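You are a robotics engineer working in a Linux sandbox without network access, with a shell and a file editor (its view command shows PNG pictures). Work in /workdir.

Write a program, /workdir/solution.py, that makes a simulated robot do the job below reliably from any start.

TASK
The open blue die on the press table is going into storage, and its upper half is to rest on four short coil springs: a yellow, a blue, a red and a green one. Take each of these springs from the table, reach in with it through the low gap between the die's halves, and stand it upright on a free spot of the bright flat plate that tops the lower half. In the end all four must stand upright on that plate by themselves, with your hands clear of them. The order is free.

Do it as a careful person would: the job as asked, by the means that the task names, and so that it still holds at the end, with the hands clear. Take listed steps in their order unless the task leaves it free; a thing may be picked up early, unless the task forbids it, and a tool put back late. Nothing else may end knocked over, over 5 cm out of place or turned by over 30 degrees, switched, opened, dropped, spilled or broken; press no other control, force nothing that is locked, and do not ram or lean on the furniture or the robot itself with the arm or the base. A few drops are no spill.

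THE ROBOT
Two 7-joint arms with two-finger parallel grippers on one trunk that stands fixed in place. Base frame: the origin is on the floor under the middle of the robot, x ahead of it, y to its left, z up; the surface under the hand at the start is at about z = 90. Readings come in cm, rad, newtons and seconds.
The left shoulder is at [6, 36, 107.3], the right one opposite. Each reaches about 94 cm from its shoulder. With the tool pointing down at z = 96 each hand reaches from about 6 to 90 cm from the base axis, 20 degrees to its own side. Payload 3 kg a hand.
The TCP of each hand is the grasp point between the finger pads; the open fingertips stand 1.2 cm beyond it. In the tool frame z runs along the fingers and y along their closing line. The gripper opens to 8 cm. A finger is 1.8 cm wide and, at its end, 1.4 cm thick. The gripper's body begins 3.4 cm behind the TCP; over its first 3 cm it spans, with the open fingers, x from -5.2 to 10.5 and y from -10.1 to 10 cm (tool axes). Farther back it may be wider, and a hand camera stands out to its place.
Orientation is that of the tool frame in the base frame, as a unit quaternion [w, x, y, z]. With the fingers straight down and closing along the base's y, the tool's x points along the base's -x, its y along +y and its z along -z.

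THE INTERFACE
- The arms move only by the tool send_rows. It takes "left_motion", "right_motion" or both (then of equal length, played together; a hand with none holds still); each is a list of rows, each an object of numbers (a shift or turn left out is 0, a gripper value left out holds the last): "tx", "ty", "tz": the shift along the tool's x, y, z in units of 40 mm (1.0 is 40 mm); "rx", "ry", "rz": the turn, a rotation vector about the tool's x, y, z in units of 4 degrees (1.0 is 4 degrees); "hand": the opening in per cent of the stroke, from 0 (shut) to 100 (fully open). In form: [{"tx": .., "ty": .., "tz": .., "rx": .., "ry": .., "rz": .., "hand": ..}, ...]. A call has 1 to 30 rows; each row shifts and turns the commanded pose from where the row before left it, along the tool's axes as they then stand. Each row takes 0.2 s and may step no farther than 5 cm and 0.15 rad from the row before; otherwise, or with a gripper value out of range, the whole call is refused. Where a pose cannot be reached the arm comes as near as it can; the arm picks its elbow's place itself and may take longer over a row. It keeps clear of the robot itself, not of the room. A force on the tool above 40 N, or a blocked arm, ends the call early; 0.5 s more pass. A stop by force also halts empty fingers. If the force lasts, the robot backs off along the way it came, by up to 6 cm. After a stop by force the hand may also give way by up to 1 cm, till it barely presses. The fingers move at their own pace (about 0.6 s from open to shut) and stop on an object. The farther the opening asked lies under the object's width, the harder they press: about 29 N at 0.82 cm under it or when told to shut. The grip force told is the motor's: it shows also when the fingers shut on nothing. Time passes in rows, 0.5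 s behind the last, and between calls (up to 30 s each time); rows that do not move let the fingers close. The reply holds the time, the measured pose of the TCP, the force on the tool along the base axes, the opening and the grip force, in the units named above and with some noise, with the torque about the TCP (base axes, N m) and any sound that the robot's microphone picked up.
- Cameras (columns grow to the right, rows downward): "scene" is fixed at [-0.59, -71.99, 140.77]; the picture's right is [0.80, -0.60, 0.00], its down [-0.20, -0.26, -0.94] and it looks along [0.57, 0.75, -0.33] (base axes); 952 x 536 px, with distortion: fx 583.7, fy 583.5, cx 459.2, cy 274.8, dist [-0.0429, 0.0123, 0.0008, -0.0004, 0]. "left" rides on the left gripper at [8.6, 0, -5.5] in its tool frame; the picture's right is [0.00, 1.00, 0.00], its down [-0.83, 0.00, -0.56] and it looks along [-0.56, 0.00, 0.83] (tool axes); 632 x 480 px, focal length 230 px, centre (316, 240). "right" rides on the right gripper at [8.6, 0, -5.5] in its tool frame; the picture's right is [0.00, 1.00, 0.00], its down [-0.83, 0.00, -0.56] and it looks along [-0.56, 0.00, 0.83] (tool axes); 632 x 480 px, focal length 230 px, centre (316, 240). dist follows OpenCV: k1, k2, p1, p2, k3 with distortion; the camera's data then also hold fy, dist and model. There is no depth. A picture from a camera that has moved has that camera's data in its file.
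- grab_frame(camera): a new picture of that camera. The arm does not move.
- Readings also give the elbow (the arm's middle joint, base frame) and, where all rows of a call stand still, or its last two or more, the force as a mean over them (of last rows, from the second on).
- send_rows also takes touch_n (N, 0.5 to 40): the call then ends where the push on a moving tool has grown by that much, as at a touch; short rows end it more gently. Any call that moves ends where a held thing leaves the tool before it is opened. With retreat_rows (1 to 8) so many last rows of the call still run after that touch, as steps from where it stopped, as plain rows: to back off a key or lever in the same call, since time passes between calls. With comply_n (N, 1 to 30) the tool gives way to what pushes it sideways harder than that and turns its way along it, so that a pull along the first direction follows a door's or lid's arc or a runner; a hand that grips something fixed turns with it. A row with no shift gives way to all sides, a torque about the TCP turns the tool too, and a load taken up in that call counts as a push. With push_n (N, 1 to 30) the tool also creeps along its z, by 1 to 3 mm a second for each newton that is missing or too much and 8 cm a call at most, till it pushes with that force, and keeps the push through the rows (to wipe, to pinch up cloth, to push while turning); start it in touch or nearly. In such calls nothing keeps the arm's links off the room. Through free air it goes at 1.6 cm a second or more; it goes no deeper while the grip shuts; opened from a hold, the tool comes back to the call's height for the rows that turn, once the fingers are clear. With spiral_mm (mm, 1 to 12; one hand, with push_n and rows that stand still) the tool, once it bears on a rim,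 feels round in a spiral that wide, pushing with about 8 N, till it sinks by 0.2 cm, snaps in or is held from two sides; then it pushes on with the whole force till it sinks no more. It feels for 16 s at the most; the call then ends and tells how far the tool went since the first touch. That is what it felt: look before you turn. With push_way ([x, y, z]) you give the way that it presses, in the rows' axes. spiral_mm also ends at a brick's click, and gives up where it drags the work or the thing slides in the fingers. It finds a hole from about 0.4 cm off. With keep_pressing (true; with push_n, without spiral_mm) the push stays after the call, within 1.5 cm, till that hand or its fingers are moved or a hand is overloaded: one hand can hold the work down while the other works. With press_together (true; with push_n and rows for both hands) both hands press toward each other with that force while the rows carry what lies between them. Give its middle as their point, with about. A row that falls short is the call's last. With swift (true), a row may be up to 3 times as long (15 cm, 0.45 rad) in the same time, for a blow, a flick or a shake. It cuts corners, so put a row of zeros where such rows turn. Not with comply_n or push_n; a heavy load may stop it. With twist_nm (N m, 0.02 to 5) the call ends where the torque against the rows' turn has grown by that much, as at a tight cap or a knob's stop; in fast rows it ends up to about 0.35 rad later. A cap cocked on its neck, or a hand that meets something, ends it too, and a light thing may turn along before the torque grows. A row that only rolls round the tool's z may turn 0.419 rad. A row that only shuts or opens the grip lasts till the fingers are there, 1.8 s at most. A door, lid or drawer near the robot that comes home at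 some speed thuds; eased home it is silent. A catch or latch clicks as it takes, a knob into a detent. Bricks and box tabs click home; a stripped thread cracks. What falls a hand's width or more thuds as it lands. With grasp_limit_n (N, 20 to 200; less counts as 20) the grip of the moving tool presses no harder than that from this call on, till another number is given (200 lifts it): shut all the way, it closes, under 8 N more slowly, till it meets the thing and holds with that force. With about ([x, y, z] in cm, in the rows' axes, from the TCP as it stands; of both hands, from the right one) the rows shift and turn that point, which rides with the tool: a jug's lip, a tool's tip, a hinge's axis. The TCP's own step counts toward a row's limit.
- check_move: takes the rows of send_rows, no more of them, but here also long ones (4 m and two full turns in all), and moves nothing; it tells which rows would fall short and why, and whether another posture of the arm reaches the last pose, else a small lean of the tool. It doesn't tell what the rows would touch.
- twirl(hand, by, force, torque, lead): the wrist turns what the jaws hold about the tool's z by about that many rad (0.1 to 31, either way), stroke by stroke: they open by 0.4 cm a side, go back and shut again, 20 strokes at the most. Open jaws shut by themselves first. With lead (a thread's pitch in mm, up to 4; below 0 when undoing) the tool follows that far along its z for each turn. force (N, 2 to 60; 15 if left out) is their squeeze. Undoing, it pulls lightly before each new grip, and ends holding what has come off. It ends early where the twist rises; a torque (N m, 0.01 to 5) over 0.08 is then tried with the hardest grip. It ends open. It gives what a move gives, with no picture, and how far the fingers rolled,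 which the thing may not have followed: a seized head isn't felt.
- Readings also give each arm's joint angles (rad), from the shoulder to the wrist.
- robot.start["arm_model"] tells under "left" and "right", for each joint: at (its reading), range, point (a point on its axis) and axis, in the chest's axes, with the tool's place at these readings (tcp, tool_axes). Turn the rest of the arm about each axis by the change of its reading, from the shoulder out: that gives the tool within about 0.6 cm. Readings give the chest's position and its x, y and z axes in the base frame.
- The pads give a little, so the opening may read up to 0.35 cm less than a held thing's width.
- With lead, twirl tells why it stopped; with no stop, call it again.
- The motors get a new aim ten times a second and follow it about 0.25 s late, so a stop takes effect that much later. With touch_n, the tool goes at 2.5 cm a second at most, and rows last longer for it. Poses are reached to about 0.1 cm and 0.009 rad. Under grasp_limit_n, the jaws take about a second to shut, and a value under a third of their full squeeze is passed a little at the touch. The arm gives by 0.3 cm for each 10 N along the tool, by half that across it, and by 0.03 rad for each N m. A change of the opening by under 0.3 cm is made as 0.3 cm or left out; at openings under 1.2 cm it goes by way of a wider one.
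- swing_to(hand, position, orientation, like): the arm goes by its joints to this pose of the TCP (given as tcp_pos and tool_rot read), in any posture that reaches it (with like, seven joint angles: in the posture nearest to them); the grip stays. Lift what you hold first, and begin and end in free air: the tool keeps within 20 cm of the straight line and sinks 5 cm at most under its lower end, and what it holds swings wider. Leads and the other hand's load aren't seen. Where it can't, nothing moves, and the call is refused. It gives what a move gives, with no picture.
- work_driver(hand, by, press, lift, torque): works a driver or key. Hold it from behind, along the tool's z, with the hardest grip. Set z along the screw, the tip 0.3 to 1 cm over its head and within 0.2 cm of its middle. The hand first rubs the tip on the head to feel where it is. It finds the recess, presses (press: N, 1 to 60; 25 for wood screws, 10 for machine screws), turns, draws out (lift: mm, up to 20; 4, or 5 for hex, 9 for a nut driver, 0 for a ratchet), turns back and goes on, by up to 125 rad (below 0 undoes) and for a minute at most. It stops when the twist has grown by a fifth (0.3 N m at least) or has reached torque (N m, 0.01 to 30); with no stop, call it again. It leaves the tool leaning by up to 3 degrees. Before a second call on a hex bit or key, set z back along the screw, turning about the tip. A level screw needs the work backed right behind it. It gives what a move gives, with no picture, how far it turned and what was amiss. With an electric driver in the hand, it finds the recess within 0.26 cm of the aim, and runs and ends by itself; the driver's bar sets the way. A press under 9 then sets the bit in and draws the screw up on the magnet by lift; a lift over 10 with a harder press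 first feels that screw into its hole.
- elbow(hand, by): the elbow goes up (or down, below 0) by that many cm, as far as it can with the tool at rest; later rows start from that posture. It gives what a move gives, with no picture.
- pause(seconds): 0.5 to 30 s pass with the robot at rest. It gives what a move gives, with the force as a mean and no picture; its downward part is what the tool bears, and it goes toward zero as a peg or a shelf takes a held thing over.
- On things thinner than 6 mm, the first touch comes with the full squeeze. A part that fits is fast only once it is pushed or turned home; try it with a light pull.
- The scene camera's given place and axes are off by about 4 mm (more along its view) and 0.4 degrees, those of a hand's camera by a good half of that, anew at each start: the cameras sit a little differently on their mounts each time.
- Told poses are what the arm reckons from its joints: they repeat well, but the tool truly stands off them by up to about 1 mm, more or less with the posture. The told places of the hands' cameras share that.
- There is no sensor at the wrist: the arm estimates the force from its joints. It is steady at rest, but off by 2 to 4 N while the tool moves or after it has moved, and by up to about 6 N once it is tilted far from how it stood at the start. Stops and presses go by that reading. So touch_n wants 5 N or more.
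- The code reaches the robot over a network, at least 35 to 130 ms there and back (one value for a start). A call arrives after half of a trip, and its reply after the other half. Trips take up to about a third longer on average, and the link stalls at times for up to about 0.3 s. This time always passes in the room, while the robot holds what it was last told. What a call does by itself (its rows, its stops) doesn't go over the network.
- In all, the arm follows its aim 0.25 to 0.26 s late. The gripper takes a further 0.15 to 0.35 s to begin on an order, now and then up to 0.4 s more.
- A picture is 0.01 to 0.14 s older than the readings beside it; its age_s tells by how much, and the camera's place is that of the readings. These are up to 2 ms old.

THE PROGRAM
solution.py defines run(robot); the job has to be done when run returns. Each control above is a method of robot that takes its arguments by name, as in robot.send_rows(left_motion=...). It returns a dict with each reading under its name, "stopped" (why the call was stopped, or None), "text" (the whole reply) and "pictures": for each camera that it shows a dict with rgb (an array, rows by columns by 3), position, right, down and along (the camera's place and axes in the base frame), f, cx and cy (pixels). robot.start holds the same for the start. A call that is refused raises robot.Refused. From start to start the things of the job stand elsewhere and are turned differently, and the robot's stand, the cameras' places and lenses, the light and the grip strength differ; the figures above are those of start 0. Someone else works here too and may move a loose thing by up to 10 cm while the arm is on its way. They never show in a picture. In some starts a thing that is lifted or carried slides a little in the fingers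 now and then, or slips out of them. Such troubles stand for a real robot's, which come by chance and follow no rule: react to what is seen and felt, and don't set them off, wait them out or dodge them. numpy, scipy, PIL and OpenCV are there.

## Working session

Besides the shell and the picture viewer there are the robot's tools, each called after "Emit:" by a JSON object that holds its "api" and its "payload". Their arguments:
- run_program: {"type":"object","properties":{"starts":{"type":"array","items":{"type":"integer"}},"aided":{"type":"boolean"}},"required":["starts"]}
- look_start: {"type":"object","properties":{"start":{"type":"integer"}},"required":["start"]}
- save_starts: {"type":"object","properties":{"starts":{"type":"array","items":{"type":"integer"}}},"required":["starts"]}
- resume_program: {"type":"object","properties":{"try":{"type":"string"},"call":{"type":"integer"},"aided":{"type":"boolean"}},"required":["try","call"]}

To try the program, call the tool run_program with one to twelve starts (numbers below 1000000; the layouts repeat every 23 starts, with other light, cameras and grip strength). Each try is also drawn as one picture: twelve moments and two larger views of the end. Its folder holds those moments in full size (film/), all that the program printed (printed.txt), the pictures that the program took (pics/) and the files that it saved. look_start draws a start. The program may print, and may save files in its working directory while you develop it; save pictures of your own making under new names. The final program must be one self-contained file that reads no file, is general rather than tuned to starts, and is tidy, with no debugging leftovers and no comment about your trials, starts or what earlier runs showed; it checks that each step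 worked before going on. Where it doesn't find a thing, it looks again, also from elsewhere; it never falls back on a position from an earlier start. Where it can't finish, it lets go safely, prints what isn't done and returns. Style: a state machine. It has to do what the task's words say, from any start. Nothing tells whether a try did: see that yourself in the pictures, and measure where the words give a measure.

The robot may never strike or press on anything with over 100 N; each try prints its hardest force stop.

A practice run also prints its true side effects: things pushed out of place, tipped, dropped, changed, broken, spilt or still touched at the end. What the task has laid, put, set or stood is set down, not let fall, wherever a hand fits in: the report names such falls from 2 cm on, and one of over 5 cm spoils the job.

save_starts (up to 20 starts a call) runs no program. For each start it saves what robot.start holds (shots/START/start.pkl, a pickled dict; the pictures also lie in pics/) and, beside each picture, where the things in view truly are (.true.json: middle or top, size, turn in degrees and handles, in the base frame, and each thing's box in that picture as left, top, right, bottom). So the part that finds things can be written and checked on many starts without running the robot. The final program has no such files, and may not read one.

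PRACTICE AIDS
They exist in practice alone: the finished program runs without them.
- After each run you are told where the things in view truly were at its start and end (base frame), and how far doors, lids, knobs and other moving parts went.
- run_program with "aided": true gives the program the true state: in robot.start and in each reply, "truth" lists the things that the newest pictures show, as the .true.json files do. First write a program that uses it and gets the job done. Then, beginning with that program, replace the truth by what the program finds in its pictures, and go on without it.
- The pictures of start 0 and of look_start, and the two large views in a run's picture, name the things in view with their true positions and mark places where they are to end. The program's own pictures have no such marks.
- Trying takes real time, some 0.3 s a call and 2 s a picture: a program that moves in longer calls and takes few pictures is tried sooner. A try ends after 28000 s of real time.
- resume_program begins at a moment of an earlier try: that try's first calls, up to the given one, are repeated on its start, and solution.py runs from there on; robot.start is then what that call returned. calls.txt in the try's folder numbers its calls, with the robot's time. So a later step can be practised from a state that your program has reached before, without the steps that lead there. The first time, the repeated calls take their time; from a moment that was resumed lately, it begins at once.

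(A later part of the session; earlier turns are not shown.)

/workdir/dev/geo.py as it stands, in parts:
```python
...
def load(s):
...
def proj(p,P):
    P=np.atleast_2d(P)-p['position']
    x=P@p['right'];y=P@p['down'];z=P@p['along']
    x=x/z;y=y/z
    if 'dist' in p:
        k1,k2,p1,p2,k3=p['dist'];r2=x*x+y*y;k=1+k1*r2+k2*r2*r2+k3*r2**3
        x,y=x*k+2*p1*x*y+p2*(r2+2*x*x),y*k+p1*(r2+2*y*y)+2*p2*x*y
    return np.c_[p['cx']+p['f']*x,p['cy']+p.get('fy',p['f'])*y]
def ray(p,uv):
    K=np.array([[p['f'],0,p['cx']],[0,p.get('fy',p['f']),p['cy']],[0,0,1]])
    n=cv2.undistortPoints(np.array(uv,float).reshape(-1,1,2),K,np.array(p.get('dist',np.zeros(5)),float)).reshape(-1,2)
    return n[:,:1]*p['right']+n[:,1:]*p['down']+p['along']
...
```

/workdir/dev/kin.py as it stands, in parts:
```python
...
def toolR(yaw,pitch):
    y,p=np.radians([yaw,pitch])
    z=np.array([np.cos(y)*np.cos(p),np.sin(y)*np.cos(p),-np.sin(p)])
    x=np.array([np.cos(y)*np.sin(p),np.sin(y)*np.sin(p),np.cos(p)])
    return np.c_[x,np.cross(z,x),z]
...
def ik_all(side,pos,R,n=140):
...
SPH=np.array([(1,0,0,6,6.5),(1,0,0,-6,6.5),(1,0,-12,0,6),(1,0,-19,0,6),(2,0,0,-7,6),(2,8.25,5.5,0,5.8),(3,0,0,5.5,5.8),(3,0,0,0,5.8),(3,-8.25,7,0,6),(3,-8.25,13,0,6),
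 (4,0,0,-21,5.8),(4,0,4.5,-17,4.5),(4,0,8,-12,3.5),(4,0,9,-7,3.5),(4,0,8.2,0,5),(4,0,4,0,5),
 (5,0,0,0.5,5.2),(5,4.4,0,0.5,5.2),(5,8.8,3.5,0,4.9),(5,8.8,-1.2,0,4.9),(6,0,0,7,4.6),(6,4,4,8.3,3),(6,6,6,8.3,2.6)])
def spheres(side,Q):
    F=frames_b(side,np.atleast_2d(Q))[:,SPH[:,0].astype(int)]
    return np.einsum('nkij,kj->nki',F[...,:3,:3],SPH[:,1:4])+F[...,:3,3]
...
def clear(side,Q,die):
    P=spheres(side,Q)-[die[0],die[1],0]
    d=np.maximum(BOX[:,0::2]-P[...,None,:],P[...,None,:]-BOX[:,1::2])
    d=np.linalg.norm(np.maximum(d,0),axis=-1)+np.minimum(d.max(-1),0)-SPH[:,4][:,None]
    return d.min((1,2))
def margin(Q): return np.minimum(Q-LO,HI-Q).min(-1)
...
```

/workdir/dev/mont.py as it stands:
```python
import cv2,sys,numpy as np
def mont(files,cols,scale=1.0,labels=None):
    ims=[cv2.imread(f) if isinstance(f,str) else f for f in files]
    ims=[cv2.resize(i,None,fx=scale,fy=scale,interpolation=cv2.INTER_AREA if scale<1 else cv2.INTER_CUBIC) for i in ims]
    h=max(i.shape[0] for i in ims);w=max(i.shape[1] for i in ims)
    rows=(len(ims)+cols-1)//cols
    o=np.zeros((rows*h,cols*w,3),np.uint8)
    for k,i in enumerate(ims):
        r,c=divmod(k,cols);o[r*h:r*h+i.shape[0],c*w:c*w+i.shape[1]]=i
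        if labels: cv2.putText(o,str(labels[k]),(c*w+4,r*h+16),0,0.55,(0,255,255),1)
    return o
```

```bash
cd /workdir; grep -v -E '^(left_|right_|chest|t:|right j)' runs/004_start0/printed.txt | cut -c1-175; ls runs/004_start0/pics/*.png; python3 -c "
import sys,glob; sys.path.insert(0,'dev')
from mont import *
f=sorted(glob.glob('runs/004_start0/pics/*_right.png'))[1:]
cv2.imwrite('dev/a.png',mont(f[:12],3,1,[x[-14:] for x in f]))
"
```

```text
  move left t=4.0 [ 24.88  57.97 135.03] yaw -90.1 pitch 89.8 q [ 0.15 -0.88 -0.46  1.95 -0.38  1.99 -0.31] el [-12.9, 42.59, 133.09] F [0.0, -0.5, -1.7] w 8.0 None []
like [-0.53  0.8   1.99  2.17 -1.75  1.64 -1.35]
  swing right t=7.8 [ 43.01   7.99 120.02] yaw -0.1 pitch 29.9 q [-0.56  0.75  2.    2.17 -1.72  1.6  -1.34] el [26.21, -39.9, 132.67] F [-0.3, 3.4, 1.8] w 8.0 None []
  move right t=9.6 [ 57.96  10.07 114.5 ] yaw -0.2 pitch 30.0 q [-0.36  0.83  1.59  1.91 -1.93  1.38 -1.44] el [30.71, -36.48, 128.69] F [-0.7, 2.7, 0.3] w 8.0 None []
  move right t=17.4 [ 75.98  10.06 114.61] yaw -0.0 pitch 30.0 q [-0.1   1.05  1.35  1.32 -2.04  1.17 -1.74] el [34.9, -30.8, 121.5] F [-0.1, 3.1, 2.2] w 8.0 None []
UP
  move right t=20.3 [ 76.02  10.01 115.86] yaw 0.0 pitch 29.9 q [-0.1   1.04  1.36  1.3  -2.02  1.18 -1.76] el [34.71, -30.7, 121.9] F [-0.6, 3.4, -0.3] w 8.0 stopped in row 1
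stopped in row 12 (right hand): the force on the tool changed by as much as was asked; the commanded pose now lies on the row's line, as far along as the tool got
  move right t=21.1 [ 76.04  10.02 114.62] yaw 0.2 pitch 30.3 q [-0.1   1.04  1.34  1.32 -2.02  1.16 -1.74] el [34.89, -30.8, 121.61] F [0.8, 3.8, 1.2] w 8.0 None []
DOWN
  move right t=24.1 [ 76.01  10.06 113.3 ] yaw 0.2 pitch 30.5 q [-0.1   1.04  1.32  1.33 -2.03  1.15 -1.72] el [35.0, -30.9, 121.39] F [1.2, 3.3, 2.6] w 8.0 stopped in row 12 
stopped in row 12 (right hand): the force on the tool changed by as much as was asked; the commanded pose now lies on the row's line, as far along as the tool got
  move right t=24.8 [ 75.95  10.04 114.61] yaw -0.3 pitch 29.7 q [-0.1   1.03  1.33  1.32 -2.02  1.16 -1.74] el [34.7, -30.7, 121.9] F [-0.8, 3.3, 1.0] w 8.0 None []
  move right t=26.6 [ 58.06   9.8  114.5 ] yaw 0.2 pitch 29.7 q [-0.37  0.78  1.56  1.91 -1.9   1.33 -1.42] el [29.69, -36.4, 129.8] F [0.9, 4.3, 1.3] w 8.0 None []
  move right t=27.6 [ 57.91  10.08 114.67] yaw 0.2 pitch 24.1 q [-0.36  0.74  1.53  1.94 -1.98  1.33 -1.34] el [29.1, -35.9, 130.4] F [0.1, 1.9, 1.5] w 8.0 None []
  move right t=35.4 [ 76.05   9.99 114.5 ] yaw 0.0 pitch 24.0 q [-0.11  1.    1.29  1.37 -2.12  1.13 -1.64] el [34.6, -31.11, 122.29] F [0.9, 4.8, 1.2] w 8.0 None []
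UP
  move right t=38.6 [ 76.04   9.98 115.98] yaw -0.1 pitch 23.8 q [-0.1   0.99  1.29  1.35 -2.1   1.13 -1.66] el [34.3, -31.0, 122.8] F [-0.2, 4.1, -2.1] w 8.0 stopped in row 1
stopped in row 14 (right hand): the force on the tool changed by as much as was asked; the commanded pose now lies on the row's line, as far along as the tool got
  move right t=39.4 [ 75.92  10.08 114.64] yaw -0.2 pitch 24.1 q [-0.1   0.99  1.28  1.37 -2.1   1.12 -1.64] el [34.38, -30.89, 122.61] F [-0.3, 3.5, 1.0] w 8.0 None []
DOWN
  move right t=41.7 [ 75.94  10.02 113.93] yaw -0.1 pitch 24.4 q [-0.1   0.99  1.26  1.37 -2.1   1.12 -1.63] el [34.38, -30.9, 122.51] F [0.2, 2.7, 0.8] w 8.0 stopped in row 9
stopped in row 9 (right hand): the force on the tool changed by as much as was asked; the commanded pose now lies on the row's line, as far along as the tool got
  move right t=42.5 [ 75.98   9.97 114.57] yaw -0.0 pitch 24.1 q [-0.1   0.98  1.27  1.37 -2.1   1.11 -1.62] el [34.28, -30.98, 122.71] F [0.2, 3.3, 1.0] w 8.0 None []
  move right t=44.2 [ 58.11   9.91 114.54] yaw 0.1 pitch 23.9 q [-0.36  0.7   1.51  1.94 -1.96  1.3  -1.33] el [28.3, -35.62, 131.21] F [1.5, 3.9, 1.7] w 8.0 None []
  move right t=45.4 [ 57.95  10.08 114.58] yaw 0.1 pitch 35.7 q [-0.36  0.77  1.56  1.86 -1.77  1.31 -1.49] el [29.5, -36.01, 130.0] F [2.1, 2.9, 0.1] w 8.0 None []
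  move right t=53.2 [ 75.97   9.9  114.59] yaw -0.3 pitch 36.1 q [-0.07  1.02  1.31  1.26 -1.87  1.18 -1.82] el [34.5, -29.91, 122.09] F [-0.4, 3.3, 1.9] w 8.0 None []
UP
  move right t=56.2 [ 75.98   9.91 115.88] yaw -0.1 pitch 36.1 q [-0.06  1.01  1.32  1.24 -1.85  1.18 -1.84] el [34.2, -29.71, 122.4] F [0.0, 2.6, -1.0] w 8.0 stopped in row 1
stopped in row 12 (right hand): the force on the tool changed by as much as was asked; the commanded pose now lies on the row's line, as far along as the tool got
  move right t=56.9 [ 75.95  10.02 114.55] yaw 0.3 pitch 36.0 q [-0.07  1.01  1.3   1.26 -1.86  1.16 -1.82] el [34.42, -29.92, 122.2] F [-0.5, 4.2, -0.1] w 8.0 None []
DOWN
  move right t=60.9 [ 75.97  10.   112.63] yaw 0.3 pitch 36.3 q [-0.07  1.02  1.28  1.28 -1.87  1.14 -1.79] el [34.59, -30.08, 121.91] F [-0.8, 2.6, 1.8] w 8.0 stopped in row 
stopped in row 17 (right hand): the force on the tool changed by as much as was asked; the commanded pose now lies on the row's line, as far along as the tool got
  move right t=61.6 [ 76.05  10.02 114.56] yaw -0.3 pitch 35.9 q [-0.05  1.    1.28  1.25 -1.84  1.16 -1.81] el [34.19, -29.6, 122.4] F [0.1, 3.1, -1.1] w 8.0 None []
  move right t=63.8 [ 57.97   9.97 114.51] yaw -0.3 pitch 35.7 q [-0.35  0.7   1.51  1.86 -1.72  1.27 -1.48] el [28.41, -35.5, 131.1] F [1.1, 3.4, -0.7] w 8.0 None []
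  move right t=65.5 [ 44.94  10.01 116.07] yaw 0.2 pitch 30.0 q [-0.53  0.58  1.83  2.14 -1.67  1.4  -1.28] el [23.51, -36.99, 134.92] F [0.0, 4.0, 1.9] w 8.0 None []
  move right t=67.5 [ 35.11  21.76 104.06] yaw 0.0 pitch 30.0 q [ 0.27  0.68  1.28  1.95 -1.72  1.56 -1.02] el [24.8, -22.7, 130.51] F [0.5, 2.7, 2.8] w 8.0 None []
[{'name': 'short die spring', 'centre': [43.9, 21.8, 93.2], 'size': [3.9, 3.9, 6.4], 'yaw': 24.0, 'tilt': 0, 'foot_top_z': [90.0, 96.4]}, {'name': 'short die spring', 'centre'
  move right t=68.8 [37.47 21.8  96.88] yaw 0.3 pitch 30.1 q [ 0.32  0.79  1.16  1.95 -1.84  1.53 -0.94] el [27.11, -21.1, 127.3] F [1.5, 3.5, 0.7] w 8.0 None []
[{'name': 'short die spring', 'centre': [43.9, 21.8, 93.2], 'size': [3.9, 3.9, 6.4], 'yaw': 24.0, 'tilt': 0, 'foot_top_z': [90.0, 96.4]}, {'name': 'short die spring', 'centre'
  move right t=69.7 [37.47 21.78 96.88] yaw 0.1 pitch 30.1 q [ 0.32  0.79  1.16  1.95 -1.84  1.53 -0.95] el [27.11, -21.1, 127.3] F [1.5, 3.6, 1.1] w 8.0 None []
  move right t=71.3 [43.68 21.76 93.47] yaw -0.5 pitch 29.7 q [ 0.31  0.87  1.06  1.86 -1.93  1.46 -0.97] el [29.2, -20.9, 124.69] F [-0.4, 3.8, 1.0] w 8.0 None []
[{'name': 'short die spring', 'centre': [43.9, 21.8, 93.2], 'size': [3.9, 3.9, 6.4], 'yaw': 24.0, 'tilt': 0, 'foot_top_z': [90.0, 96.4]}, {'name': 'short die spring', 'centre'
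  grip right t=72.7 [43.67 21.79 93.45] yaw -0.4 pitch 29.7 q [ 0.31  0.87  1.06  1.86 -1.94  1.46 -0.97] el [29.2, -20.9, 124.69] F [-0.1, 4.3, 1.2] w 3.6 None []
   grasp force 28.6
[{'name': 'short die spring', 'centre': [43.9, 21.8, 93.2], 'size': [3.9, 3.9, 6.4], 'yaw': 23.0, 'tilt': 0, 'foot_top_z': [90.0, 96.4]}, {'name': 'short die spring', 'centre'
  move right t=73.8 [43.57 21.83 96.39] yaw -0.1 pitch 30.3 q [ 0.29  0.81  1.1   1.87 -1.89  1.44 -1.01] el [28.5, -21.78, 126.29] F [-0.3, 4.0, -1.1] w 3.6 None []
[{'name': 'short die spring', 'centre': [43.8, 21.8, 96.2], 'size': [3.9, 3.9, 6.4], 'yaw': 23.0, 'tilt': 1, 'foot_top_z': [92.9, 99.4]}, {'name': 'short die spring', 'centre'
  move right t=75.8 [ 43.68  21.68 115.2 ] yaw 0.2 pitch 30.0 q [ 0.12  0.6   1.35  1.77 -1.67  1.47 -1.29] el [24.29, -25.73, 132.3] F [1.4, 2.7, -1.8] w 3.59 None []
  move right t=77.8 [ 57.94  10.55 115.18] yaw -0.1 pitch 29.9 q [-0.31  0.58  1.42  1.87 -1.74  1.18 -1.4 ] el [25.9, -33.9, 133.09] F [1.0, 3.6, -0.4] w 3.59 None []
[{'name': 'short die spring', 'centre': [58.2, 10.5, 114.9], 'size': [3.9, 3.9, 6.4], 'yaw': 23.0, 'tilt': 0, 'foot_top_z': [111.7, 118.2]}, {'name': 'short die spring', 'cent
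  move right t=87.3 [ 79.93  10.56 115.07] yaw -0.1 pitch 30.0 q [ 0.07  1.02  1.14  1.07 -1.89  1.04 -1.82] el [34.2, -26.59, 120.8] F [-2.0, 2.7, -1.0] w 3.59 None []
[{'name': 'short die spring', 'centre': [80.2, 10.5, 114.8], 'size': [3.9, 3.9, 6.4], 'yaw': 23.0, 'tilt': 0, 'foot_top_z': [111.6, 118.0]}, {'name': 'short die spring', 'cent
  move right t=90.1 [ 79.97  10.52 114.47] yaw 0.4 pitch 29.9 q [ 0.06  1.02  1.13  1.08 -1.89  1.02 -1.81] el [34.29, -26.9, 120.79] F [0.4, 3.6, 0.5] w 3.59 stopped in row 1
stopped in row 10 (right hand): the force on the tool changed by as much as was asked; the commanded pose now lies on the row's line, as far along as the tool got
[{'name': 'short die spring', 'centre': [80.2, 10.5, 114.2], 'size': [3.9, 3.9, 6.4], 'yaw': 23.0, 'tilt': 0, 'foot_top_z': [111.0, 117.4]}, {'name': 'short die spring', 'cent
  grip right t=91.3 [ 79.97  10.52 114.48] yaw 0.4 pitch 29.9 q [ 0.06  1.02  1.13  1.08 -1.89  1.02 -1.81] el [34.29, -26.9, 120.79] F [0.0, 3.7, 0.2] w 5.99 None []
   grasp force 0.1
[{'name': 'short die spring', 'centre': [80.2, 10.5, 114.2], 'size': [3.9, 3.9, 6.4], 'yaw': 23.0, 'tilt': 0, 'foot_top_z': [111.0, 117.4]}, {'name': 'short die spring', 'cent
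  move right t=92.9 [ 70.05  10.49 114.98] yaw -0.2 pitch 29.9 q [-0.13  0.78  1.21  1.52 -1.83  1.1  -1.58] el [31.1, -31.41, 127.6] F [0.7, 3.6, 1.4] w 5.99 None []
[{'name': 'short die spring', 'centre': [80.2, 10.5, 114.2], 'size': [3.9, 3.9, 6.4], 'yaw': 23.0, 'tilt': 0, 'foot_top_z': [111.0, 117.4]}, {'name': 'short die spring', 'cent
  move right t=94.8 [ 55.    10.47 115.01] yaw -0.1 pitch 30.1 q [-0.36  0.49  1.46  1.94 -1.68  1.16 -1.35] el [23.7, -33.82, 134.71] F [0.8, 4.5, 0.9] w 5.99 None []
[{'name': 'short die spring', 'centre': [80.2, 10.5, 114.2], 'size': [3.9, 3.9, 6.4], 'yaw': 23.0, 'tilt': 0, 'foot_top_z': [111.0, 117.4]}, {'name': 'short die spring', 'cent
runs/004_start0/pics/000_left.png
runs/004_start0/pics/000_right.png
runs/004_start0/pics/000_scene.png
runs/004_start0/pics/034_right.png
runs/004_start0/pics/036_right.png
runs/004_start0/pics/039_right.png
runs/004_start0/pics/042_right.png
runs/004_start0/pics/044_right.png
runs/004_start0/pics/048_right.png
runs/004_start0/pics/051_right.png
runs/004_start0/pics/052_scene.png
runs/004_start0/pics/054_right.png
runs/004_start0/pics/056_right.png
runs/004_start0/pics/059_right.png
runs/004_start0/pics/061_right.png
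```

View /workdir/dev/a.png

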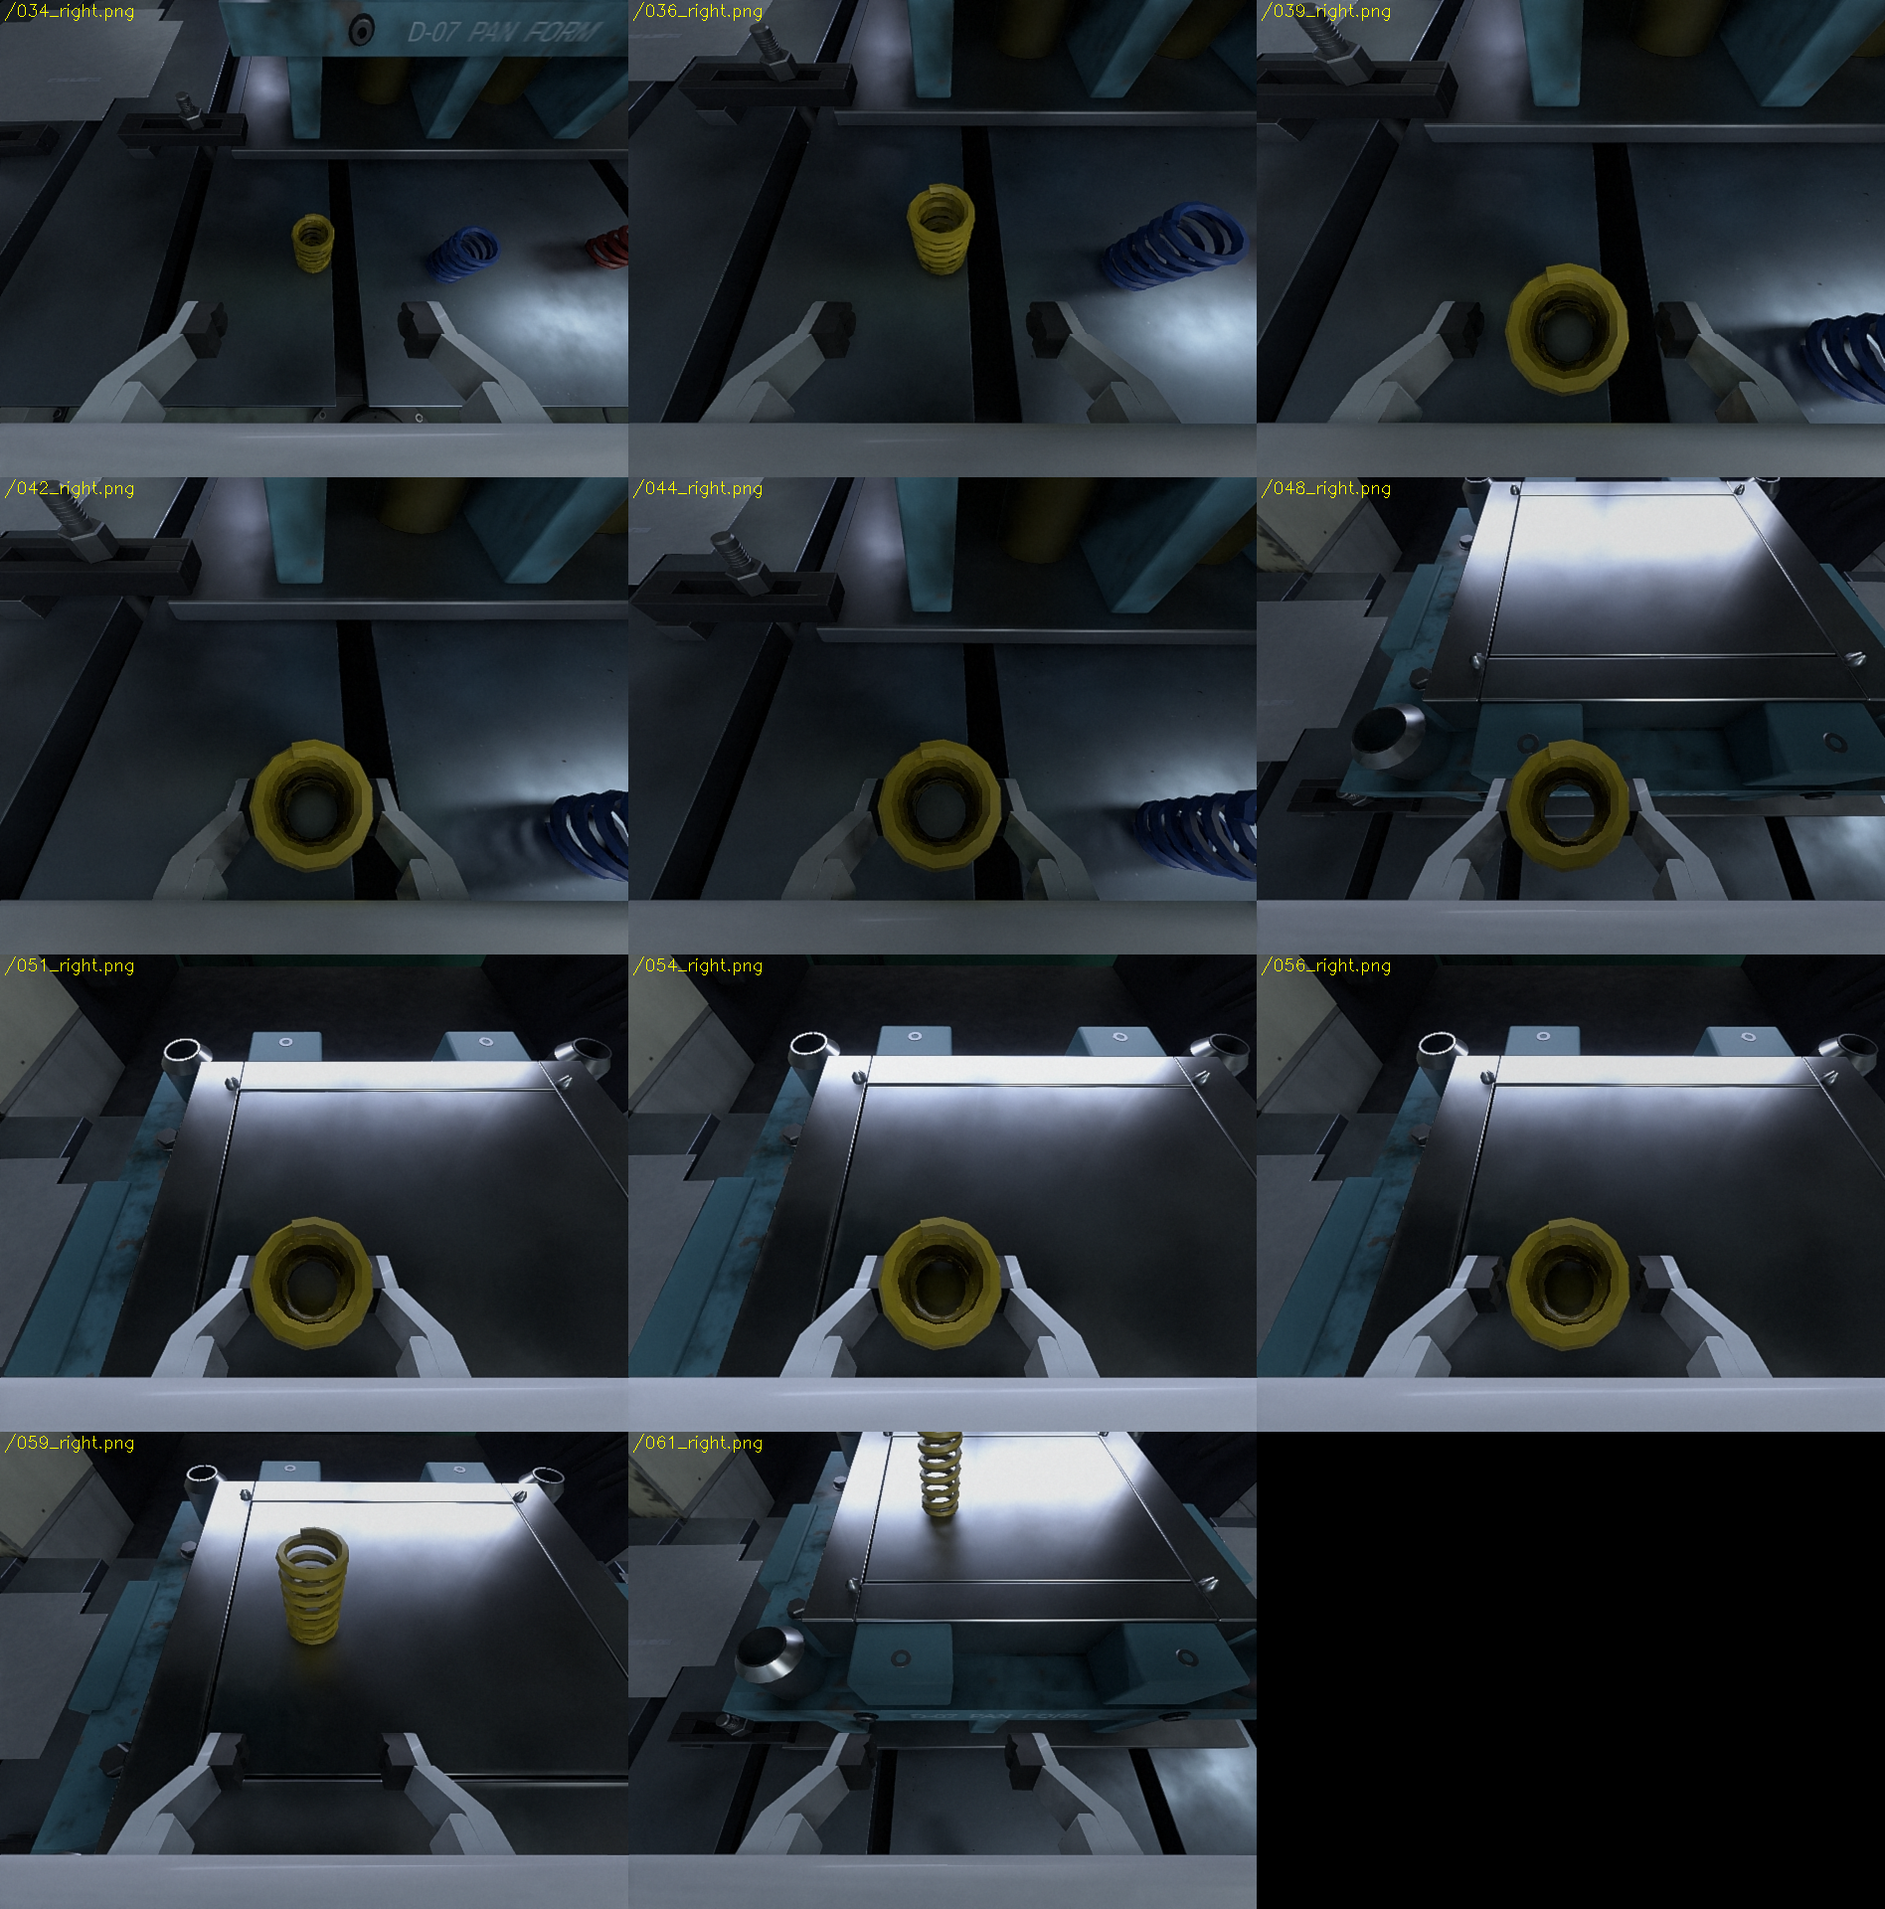

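```bash
cd /workdir; cat >> dev/geo.py <<'E'
def loadpic(f):
    p=json.load(open(f[:-4]+'.json'))
    for k in ('position','right','down','along','dist'):
        if k in p: p[k]=np.array(p[k],float)
    p['rgb']=cv2.imread(f)[...,::-1].copy()
    return p
def bright(p,g=0.6): return (255*(p['rgb'][...,::-1]/255.)**g).astype(np.uint8).copy()
E
cat > /tmp/t.py <<'E'
import sys; sys.path.insert(0,'/workdir/dev')
from geo import *
from mont import *
from kin import *
def draw(im,p,side,q):
    P=spheres(side,np.array(q))[0]
    for c,r in zip(P,SPH[:,4]):
        v=c-p['position'];D=np.linalg.norm(v)
        if v@p['along']<20 or v@p['along']/D<0.6: continue
        a=np.cross(v,[0,0,1]);a/=np.linalg.norm(a);b=np.cross(v/D,a);t=np.linspace(0,6.29,40)[:,None]
        cv2.polylines(im,[(proj(p,c+r*(np.cos(t)*a+np.sin(t)*b))*16).astype(np.int32)],True,(0,0,255),1,cv2.LINE_AA,4)
ims=[]
for f,q in (('008',[-0.801, 0.953, 2.211, 2.354, -1.749, 1.681, -1.433]),('018',[ 0.28,0.84,1.29,1.97,-1.85,1.66,-0.96]),('047',[-2.48,0.87,2.85,3.03,-1.66,0.78,-1.23])):
    p=loadpic(f'runs/003_start0/pics/{f}_scene.png');im=bright(p);draw(im,p,'right',q);ims.append(im)
d,c,sp=load(15);p=d['pictures']['scene'];im=bright(p)
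for s in ('left','right'): draw(im,p,s,d[s+'_joint angles'])
ims.append(im)
cv2.imwrite('dev/a.png',mont(ims,2))
E
python3 /tmp/t.py
```

```text
(no output)
```

View /workdir/dev/a.png

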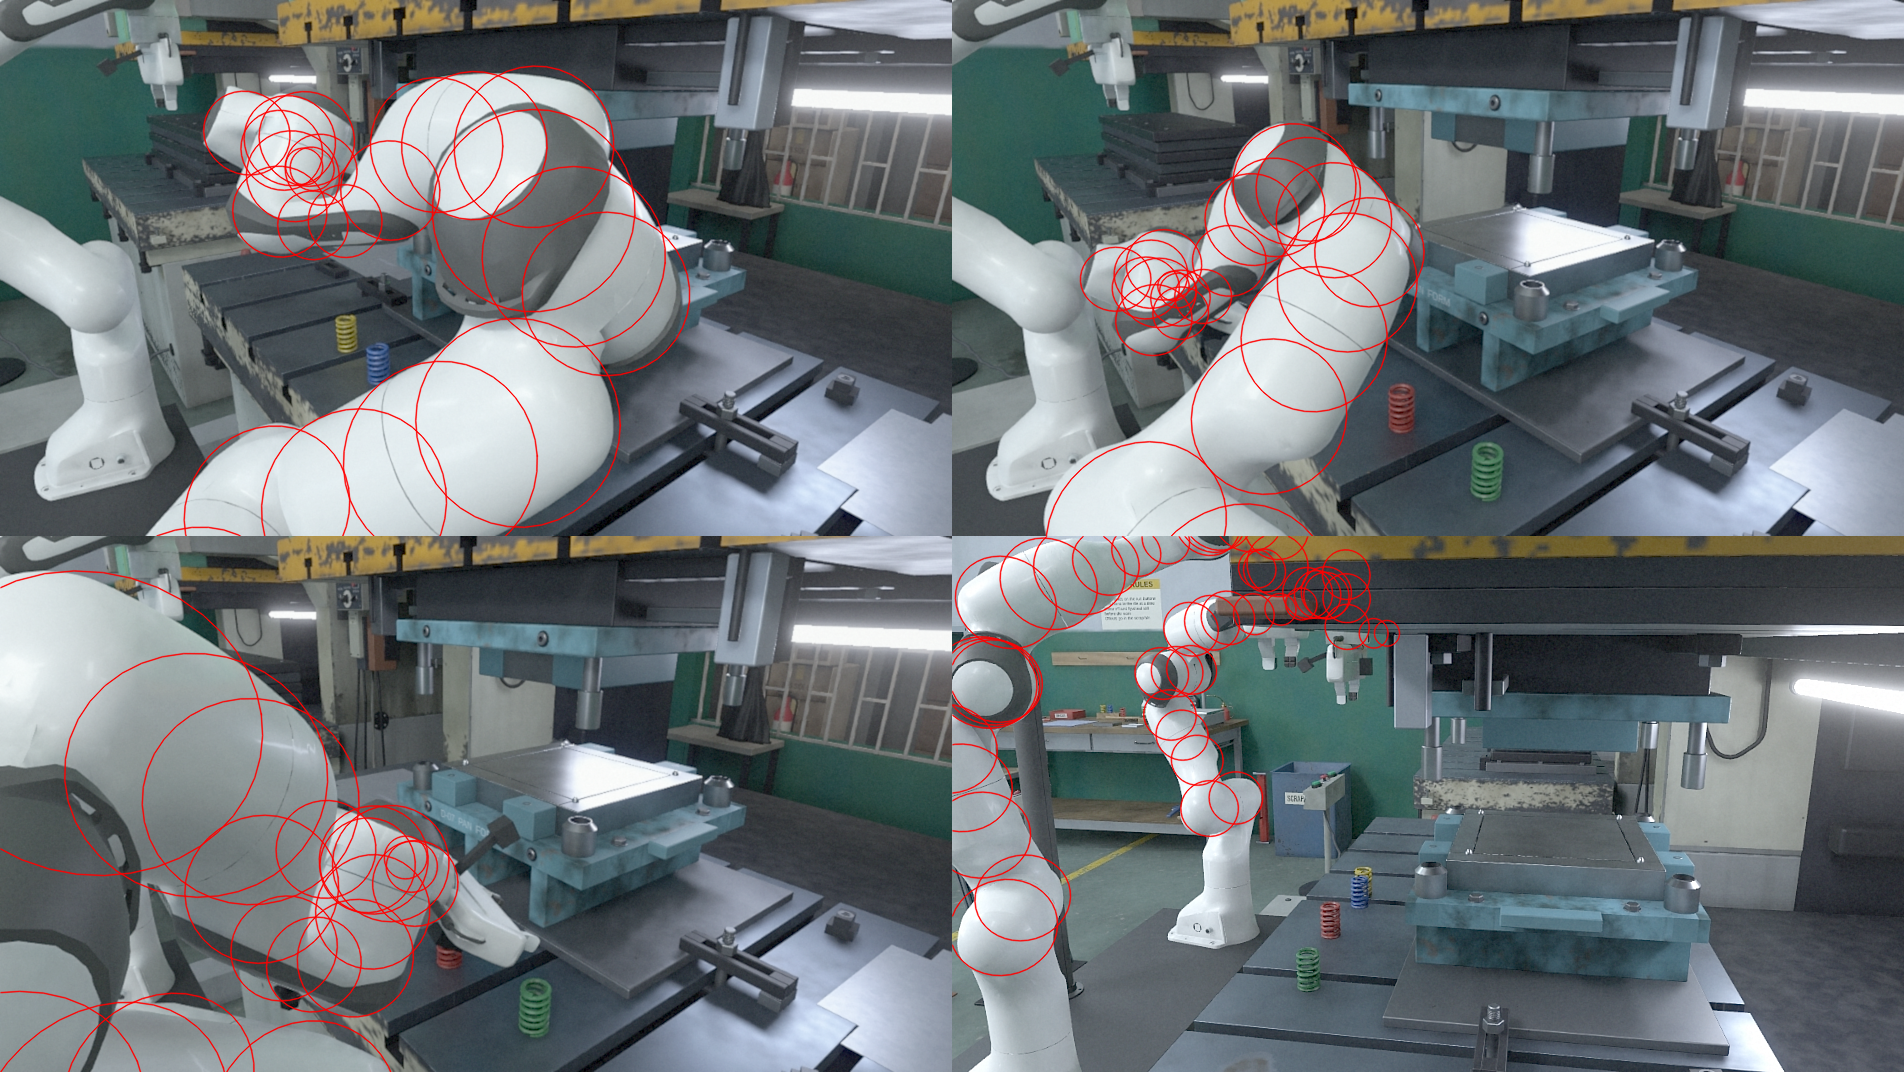

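```bash
cd /workdir; cat > /tmp/t.py <<'E'
import sys; sys.path.insert(0,'/workdir/dev')
from kin import *
np.set_printoptions(precision=2,suppress=True,linewidth=200)
for dx,dy in ((78,-2),(78,8),(83,3),(88,-2),(88,8)):
  print('die',dx,dy)
  for side in ('right','left'):
    for sx,sy in ((-3.5,8),(-3.5,-8),(-9.5,8),(-9.5,-8)):
        row=''
        for yaw in range(-30,31,10):
            R=toolR(yaw,30)
            Q=ik_all(side,np.array([dx+sx-0.3,dy+sy,114.7]),R,280)
            Q=Q[(np.abs(Q[:,0])<1.9)&(Q[:,1]>0)&(Q[:,3]>0.65)&(Q[:,4]<-0.9)&(Q[:,5]>0.45)]
            if len(Q):
                c=clear(side,Q,(dx,dy));mg=margin(Q);k=np.argmax(np.minimum(c/10,mg))
                row+=f' {c[k]:4.1f}/{Q[k,4]:.1f},{Q[k,6]:.1f}'
            else: row+='        -      '
        print(f'  {side:5s} {sx:5.1f} {sy:3d}',row)
E
python3 /tmp/t.py
```

```text
die 78 -2
  right  -3.5   8  -4.4/-2.5,-1.6 -1.0/-1.0,-1.6  2.6/-1.0,-1.6  2.3/-1.8,-1.6  1.2/-1.8,-1.7  0.1/-1.7,-1.9 -0.9/-1.7,-2.1
  right  -3.5  -8   2.7/-0.9,-1.5  3.3/-1.0,-1.6  1.0/-2.5,-1.9 -1.0/-2.5,-2.1 -1.6/-2.4,-2.2 -3.3/-2.3,-2.3 -4.4/-2.0,-2.4
  right  -9.5   8  -1.3/-2.9,-1.7  0.9/-2.4,-1.6  1.0/-1.0,-1.6  1.5/-1.3,-1.5  2.8/-2.0,-1.7  3.5/-2.2,-2.0  2.3/-2.2,-2.2
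  right  -9.5  -8   4.7/-0.9,-1.5  5.4/-0.9,-1.6  4.0/-2.3,-1.7  2.4/-2.3,-1.9  1.5/-2.3,-2.0  0.0/-2.3,-2.3 -1.3/-2.1,-2.4
  left   -3.5   8  -4.4/-2.0,-2.3 -2.9/-2.4,-2.3 -5.3/-2.3,-2.0 -3.5/-1.8,-1.6 -2.3/-1.2,-1.6 -2.0/-2.8,-1.9 -0.6/-2.9,-1.8
  left   -3.5  -8  -0.8/-2.3,-2.4 -1.2/-2.4,-2.2 -0.7/-2.0,-1.8 -0.0/-2.6,-2.0 -0.0/-2.6,-1.9 -1.0/-2.6,-1.8 -4.4/-2.8,-1.8
  left   -9.5   8  -1.3/-2.2,-2.4 -2.7/-2.4,-2.2 -2.4/-2.5,-2.1 -0.8/-2.5,-2.0  0.4/-2.6,-1.9  0.1/-2.7,-1.8 -0.0/-2.6,-1.7
  left   -9.5  -8  -1.3/-1.8,-1.9 -0.6/-2.5,-2.2  0.4/-2.6,-2.0  0.5/-2.6,-1.9  0.4/-2.7,-1.8  0.1/-2.6,-1.7 -1.3/-2.7,-1.7
die 78 8
  right  -3.5   8         -       -1.0/-2.4,-1.8  2.6/-1.7,-1.7  1.8/-1.8,-1.7  0.8/-1.8,-1.8 -0.2/-1.6,-1.9 -1.0/-1.7,-2.1
  right  -3.5  -8   2.7/-2.3,-1.5  3.3/-1.0,-1.6  1.0/-2.6,-1.9 -1.1/-2.6,-2.0 -1.9/-2.5,-2.1 -3.5/-2.4,-2.3 -4.4/-2.0,-2.3
  right  -9.5   8  -1.3/-2.8,-1.7  0.9/-2.4,-1.6  1.0/-1.3,-1.5  1.5/-1.8,-1.6  2.8/-1.4,-1.7  3.5/-2.3,-2.0  2.3/-2.3,-2.2
  right  -9.5  -8   4.7/-2.3,-1.5  5.3/-0.9,-1.5  3.9/-2.3,-1.7  2.3/-2.4,-1.8  1.3/-2.4,-2.0 -0.2/-2.4,-2.2 -1.5/-2.3,-2.3
  left   -3.5   8  -4.4/-1.9,-2.5 -2.4/-2.2,-2.4 -5.2/-2.4,-2.2 -3.7/-1.8,-1.6 -2.4/-2.4,-1.8 -1.4/-2.7,-1.9 -0.3/-2.8,-1.9
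  left   -3.5  -8  -0.8/-2.2,-2.4 -0.8/-2.4,-2.3 -0.6/-2.0,-1.8 -0.0/-2.5,-1.9 -0.0/-2.5,-1.8 -1.0/-2.7,-1.8 -4.4/-2.8,-1.8
  left   -9.5   8  -1.3/-2.0,-2.4 -2.4/-2.2,-2.3 -2.1/-2.3,-2.1 -0.5/-2.4,-2.0  0.4/-2.4,-1.8  0.1/-2.4,-1.7 -0.0/-2.5,-1.7
  left   -9.5  -8  -0.7/-1.8,-1.9  0.1/-2.0,-1.9  0.4/-2.4,-2.0  0.5/-2.5,-1.9  0.4/-2.6,-1.8  0.1/-2.6,-1.7 -1.3/-2.5,-1.6
die 83 3
  right  -3.5   8         -       -1.0/-2.0,-1.7  2.4/-1.4,-1.7  1.6/-1.5,-1.8  0.6/-1.8,-1.9 -0.1/-2.6,-2.4 -0.5/-2.4,-2.6
  right  -3.5  -8   2.7/-2.1,-1.5  3.3/-1.9,-1.6  1.3/-2.6,-1.9 -0.4/-2.6,-2.1 -1.4/-2.5,-2.3 -3.1/-2.4,-2.4 -4.4/-2.1,-2.5
  right  -9.5   8  -1.3/-2.3,-1.6  0.9/-1.2,-1.6  1.0/-1.0,-1.6  1.5/-1.0,-1.7  2.8/-1.7,-1.7  3.7/-2.2,-2.0  2.6/-2.2,-2.3
  right  -9.5  -8   4.7/-1.0,-1.5  5.5/-0.9,-1.6  4.1/-2.3,-1.7  2.5/-2.4,-1.9  1.7/-2.4,-2.1  0.2/-2.4,-2.3 -1.3/-2.2,-2.4
  left   -3.5   8  -4.4/-1.8,-2.5 -2.3/-2.3,-2.4 -5.1/-2.4,-2.3 -4.1/-1.7,-1.7 -1.8/-1.3,-1.6 -0.5/-2.8,-2.0 -0.0/-2.9,-1.9
  left   -3.5  -8  -0.0/-2.3,-2.5 -0.0/-2.5,-2.4 -0.0/-2.6,-2.2 -0.0/-2.7,-2.1 -0.0/-2.7,-2.0 -1.0/-2.7,-1.8 -4.4/-2.7,-1.8
  left   -9.5   8  -1.3/-2.0,-2.4 -2.3/-2.3,-2.3 -1.9/-2.4,-2.2 -0.3/-2.5,-2.1  0.4/-2.5,-1.9  0.1/-2.4,-1.7 -0.0/-2.5,-1.7
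  left   -9.5  -8  -0.9/-2.3,-2.4  0.1/-1.9,-1.9  0.4/-2.3,-1.9  0.5/-2.5,-1.9  0.4/-2.6,-1.8  0.1/-2.7,-1.8 -1.3/-2.3,-1.5
die 88 -2
  right  -3.5   8         -              -        2.0/-1.8,-1.8  1.3/-1.8,-1.9  0.6/-2.6,-2.3  0.2/-2.5,-2.5  0.2/-2.3,-2.7
  right  -3.5  -8   2.7/-1.1,-1.6  3.0/-1.4,-1.6  1.5/-2.5,-2.0  0.3/-2.6,-2.2 -1.0/-2.5,-2.4 -2.6/-2.3,-2.5 -4.4/-1.9,-2.7
  right  -9.5   8  -1.3/-2.7,-1.8  0.9/-1.0,-1.6  1.0/-1.0,-1.7  1.5/-1.1,-1.8  2.8/-2.1,-1.9  4.0/-2.1,-2.1  2.7/-2.1,-2.4
  right  -9.5  -8   4.7/-2.3,-1.6  5.6/-2.2,-1.6  4.4/-2.3,-1.8  3.0/-2.3,-2.0  2.0/-2.3,-2.1  0.5/-2.3,-2.4 -1.3/-1.8,-2.4
  left   -3.5   8  -4.4/-2.2,-2.7 -2.0/-2.4,-2.5 -5.0/-2.5,-2.3 -5.1/-1.4,-1.8 -1.6/-1.7,-1.7 -0.0/-2.6,-1.9 -0.0/-2.9,-1.9
  left   -3.5  -8  -0.0/-2.4,-2.7 -0.0/-2.4,-2.4 -0.0/-1.1,-2.1 -0.0/-0.9,-2.0        -              -              -      
  left   -9.5   8  -1.3/-1.9,-2.4 -2.1/-2.3,-2.4 -1.7/-2.5,-2.2 -0.0/-2.6,-2.1  0.4/-2.3,-1.8  0.1/-2.7,-1.9 -0.0/-2.5,-1.7
  left   -9.5  -8  -0.0/-2.4,-2.5  0.1/-2.3,-2.2  0.4/-2.6,-2.1  0.5/-2.6,-2.0  0.4/-2.7,-1.9  0.1/-2.8,-1.9        -      
die 88 8
  right  -3.5   8         -              -              -              -              -              -              -      
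  right  -3.5  -8   2.5/-1.3,-1.7  2.7/-1.7,-1.7  1.5/-2.6,-2.0  0.3/-2.7,-2.2 -1.1/-2.6,-2.3 -2.8/-2.4,-2.5 -4.4/-2.1,-2.6
  right  -9.5   8         -              -        1.0/-2.5,-1.9  1.5/-1.1,-1.9  2.8/-2.3,-2.1  4.0/-2.1,-2.1  2.8/-2.1,-2.4
  right  -9.5  -8   4.7/-0.9,-1.6  5.6/-1.0,-1.6  4.3/-2.3,-1.8  2.9/-2.4,-1.9  1.8/-2.4,-2.1  0.3/-2.4,-2.3 -1.3/-2.0,-2.4
  left   -3.5   8  -4.4/-1.8,-2.7 -1.7/-2.2,-2.6 -4.8/-2.4,-2.4 -5.1/-1.7,-1.8 -1.6/-1.7,-1.7 -0.0/-2.5,-1.9 -0.0/-2.7,-1.9
  left   -3.5  -8  -0.0/-2.1,-2.6 -0.0/-2.3,-2.4 -0.0/-1.8,-2.0 -0.0/-2.1,-1.9 -0.0/-2.8,-2.1 -1.0/-2.1,-1.7 -4.4/-2.5,-1.8
  left   -9.5   8  -1.3/-1.9,-2.6 -1.7/-2.2,-2.5 -1.3/-2.4,-2.3  0.2/-2.5,-2.1  0.4/-2.3,-1.8  0.1/-2.5,-1.8 -0.0/-2.6,-1.8
  left   -9.5  -8  -0.0/-2.3,-2.5  0.1/-2.3,-2.3  0.4/-2.5,-2.2  0.5/-2.3,-1.9  0.4/-2.7,-2.0  0.1/-2.8,-1.9 -1.3/-2.8,-1.8
```

```bash
cd /workdir; cat > /tmp/t.py <<'E'
import sys; sys.path.insert(0,'/workdir/dev')
from geo import *
from mont import *
from kin import *
A=loadpic('runs/003_start0/pics/007_right.png');B=loadpic('runs/003_start0/pics/029_right.png');C=loadpic('runs/004_start0/pics/061_right.png')
def tri(name,obs):
    M=np.zeros((3,3));b=np.zeros(3)
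    for p,uv in obs:
        r=ray(p,uv)[0];r/=np.linalg.norm(r);N=np.eye(3)-np.outer(r,r);M+=N;b+=N@p['position']
    X=np.linalg.solve(M,b);print(name,(X-[83,3,0]).round(2),[(proj(p,X)[0]-uv).round(1) for p,uv in obs])
a=lambda u,v:(A,np.array([u,v])/1.4-0.14);b=lambda u,v:(B,np.array([u,v-672])/1.4-0.14)
tri('heel bolt L',[a(287,236),b(370,1093)])
tri('heel bolt R',[a(525,237),b(805,1093)])
tri('bush L',[a(175,225),b(162,1066)])
tri('plate FL',[a(207,207),b(222,1027)])
tri('plate BL',[a(281,22),b(326,698)])
tri('pad FL',[a(264,176),b(317,961)])
tri('pad FR',[a(555,177),b(816,962)])
tri('pad BL',[a(313,38),b(366,718)])
tri('heel front',[a(243,253),b(288,1147)])
ims=[]
for p in (A,B,C):
    im=cv2.resize(bright(p),None,fx=1.45,fy=1.45,interpolation=cv2.INTER_CUBIC);ims.append(im)
    def box(x0,x1,y0,y1,z0,z1,col):
        P=np.array([[83+x,3+y,z] for z in (z0,z1) for x,y in ((x0,y0),(x1,y0),(x1,y1),(x0,y1))])
        uv=(proj(p,P)+.5)*1.45-.5
        for i,j in [(0,1),(1,2),(2,3),(3,0),(4,5),(5,6),(6,7),(7,4),(0,4),(1,5),(2,6),(3,7)]:
            cv2.line(im,tuple((uv[i]*16).astype(int)),tuple((uv[j]*16).astype(int)),col,1,cv2.LINE_AA,4)
    box(-17.2,17.2,-18.1,18.1,111,111,(0,255,0));box(-13.2,13.2,-14.1,14.1,111,111,(0,255,0))
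    box(-23,-17.9,6.7,13.7,105,110.3,(0,0,255));box(-23,-17.9,-13.7,-6.7,105,110.3,(0,0,255))
    box(-23.3,23.3,-24.3,24.3,101,105,(0,255,255))
cv2.imwrite('dev/a.png',mont(ims,2))
E
python3 /tmp/t.py
```

```text
heel bolt L [-20.56  10.39 110.79] [array([ 0.4, -0.1]), array([-0.7,  0.4])]
heel bolt R [-20.48 -10.23 110.65] [array([ 0.1, -0.1]), array([-0.3,  0.2])]
bush L [-19.23  20.7  110.69] [array([0.1, 0. ]), array([-0.2,  0. ])]
plate FL [-17.26  18.29 110.89] [array([0.6, 0.1]), array([-1.1,  0.1])]
plate BL [  9.67  16.22 113.9 ] [array([0.1, 0.5]), array([-0.1, -0.8])]
pad FL [-13.38  13.99 111.11] [array([ 0.3, -0.1]), array([-0.5,  0.2])]
pad FR [-13.41 -13.76 111.14] [array([ 0.2, -0.3]), array([-0.5,  0.5])]
pad BL [ 12.79  13.94 111.27] [array([ 0. , -0.1]), array([0. , 0.2])]
heel front [-22.87  13.43 111.27] [array([-0.6,  0. ]), array([ 1.1, -0.4])]
```

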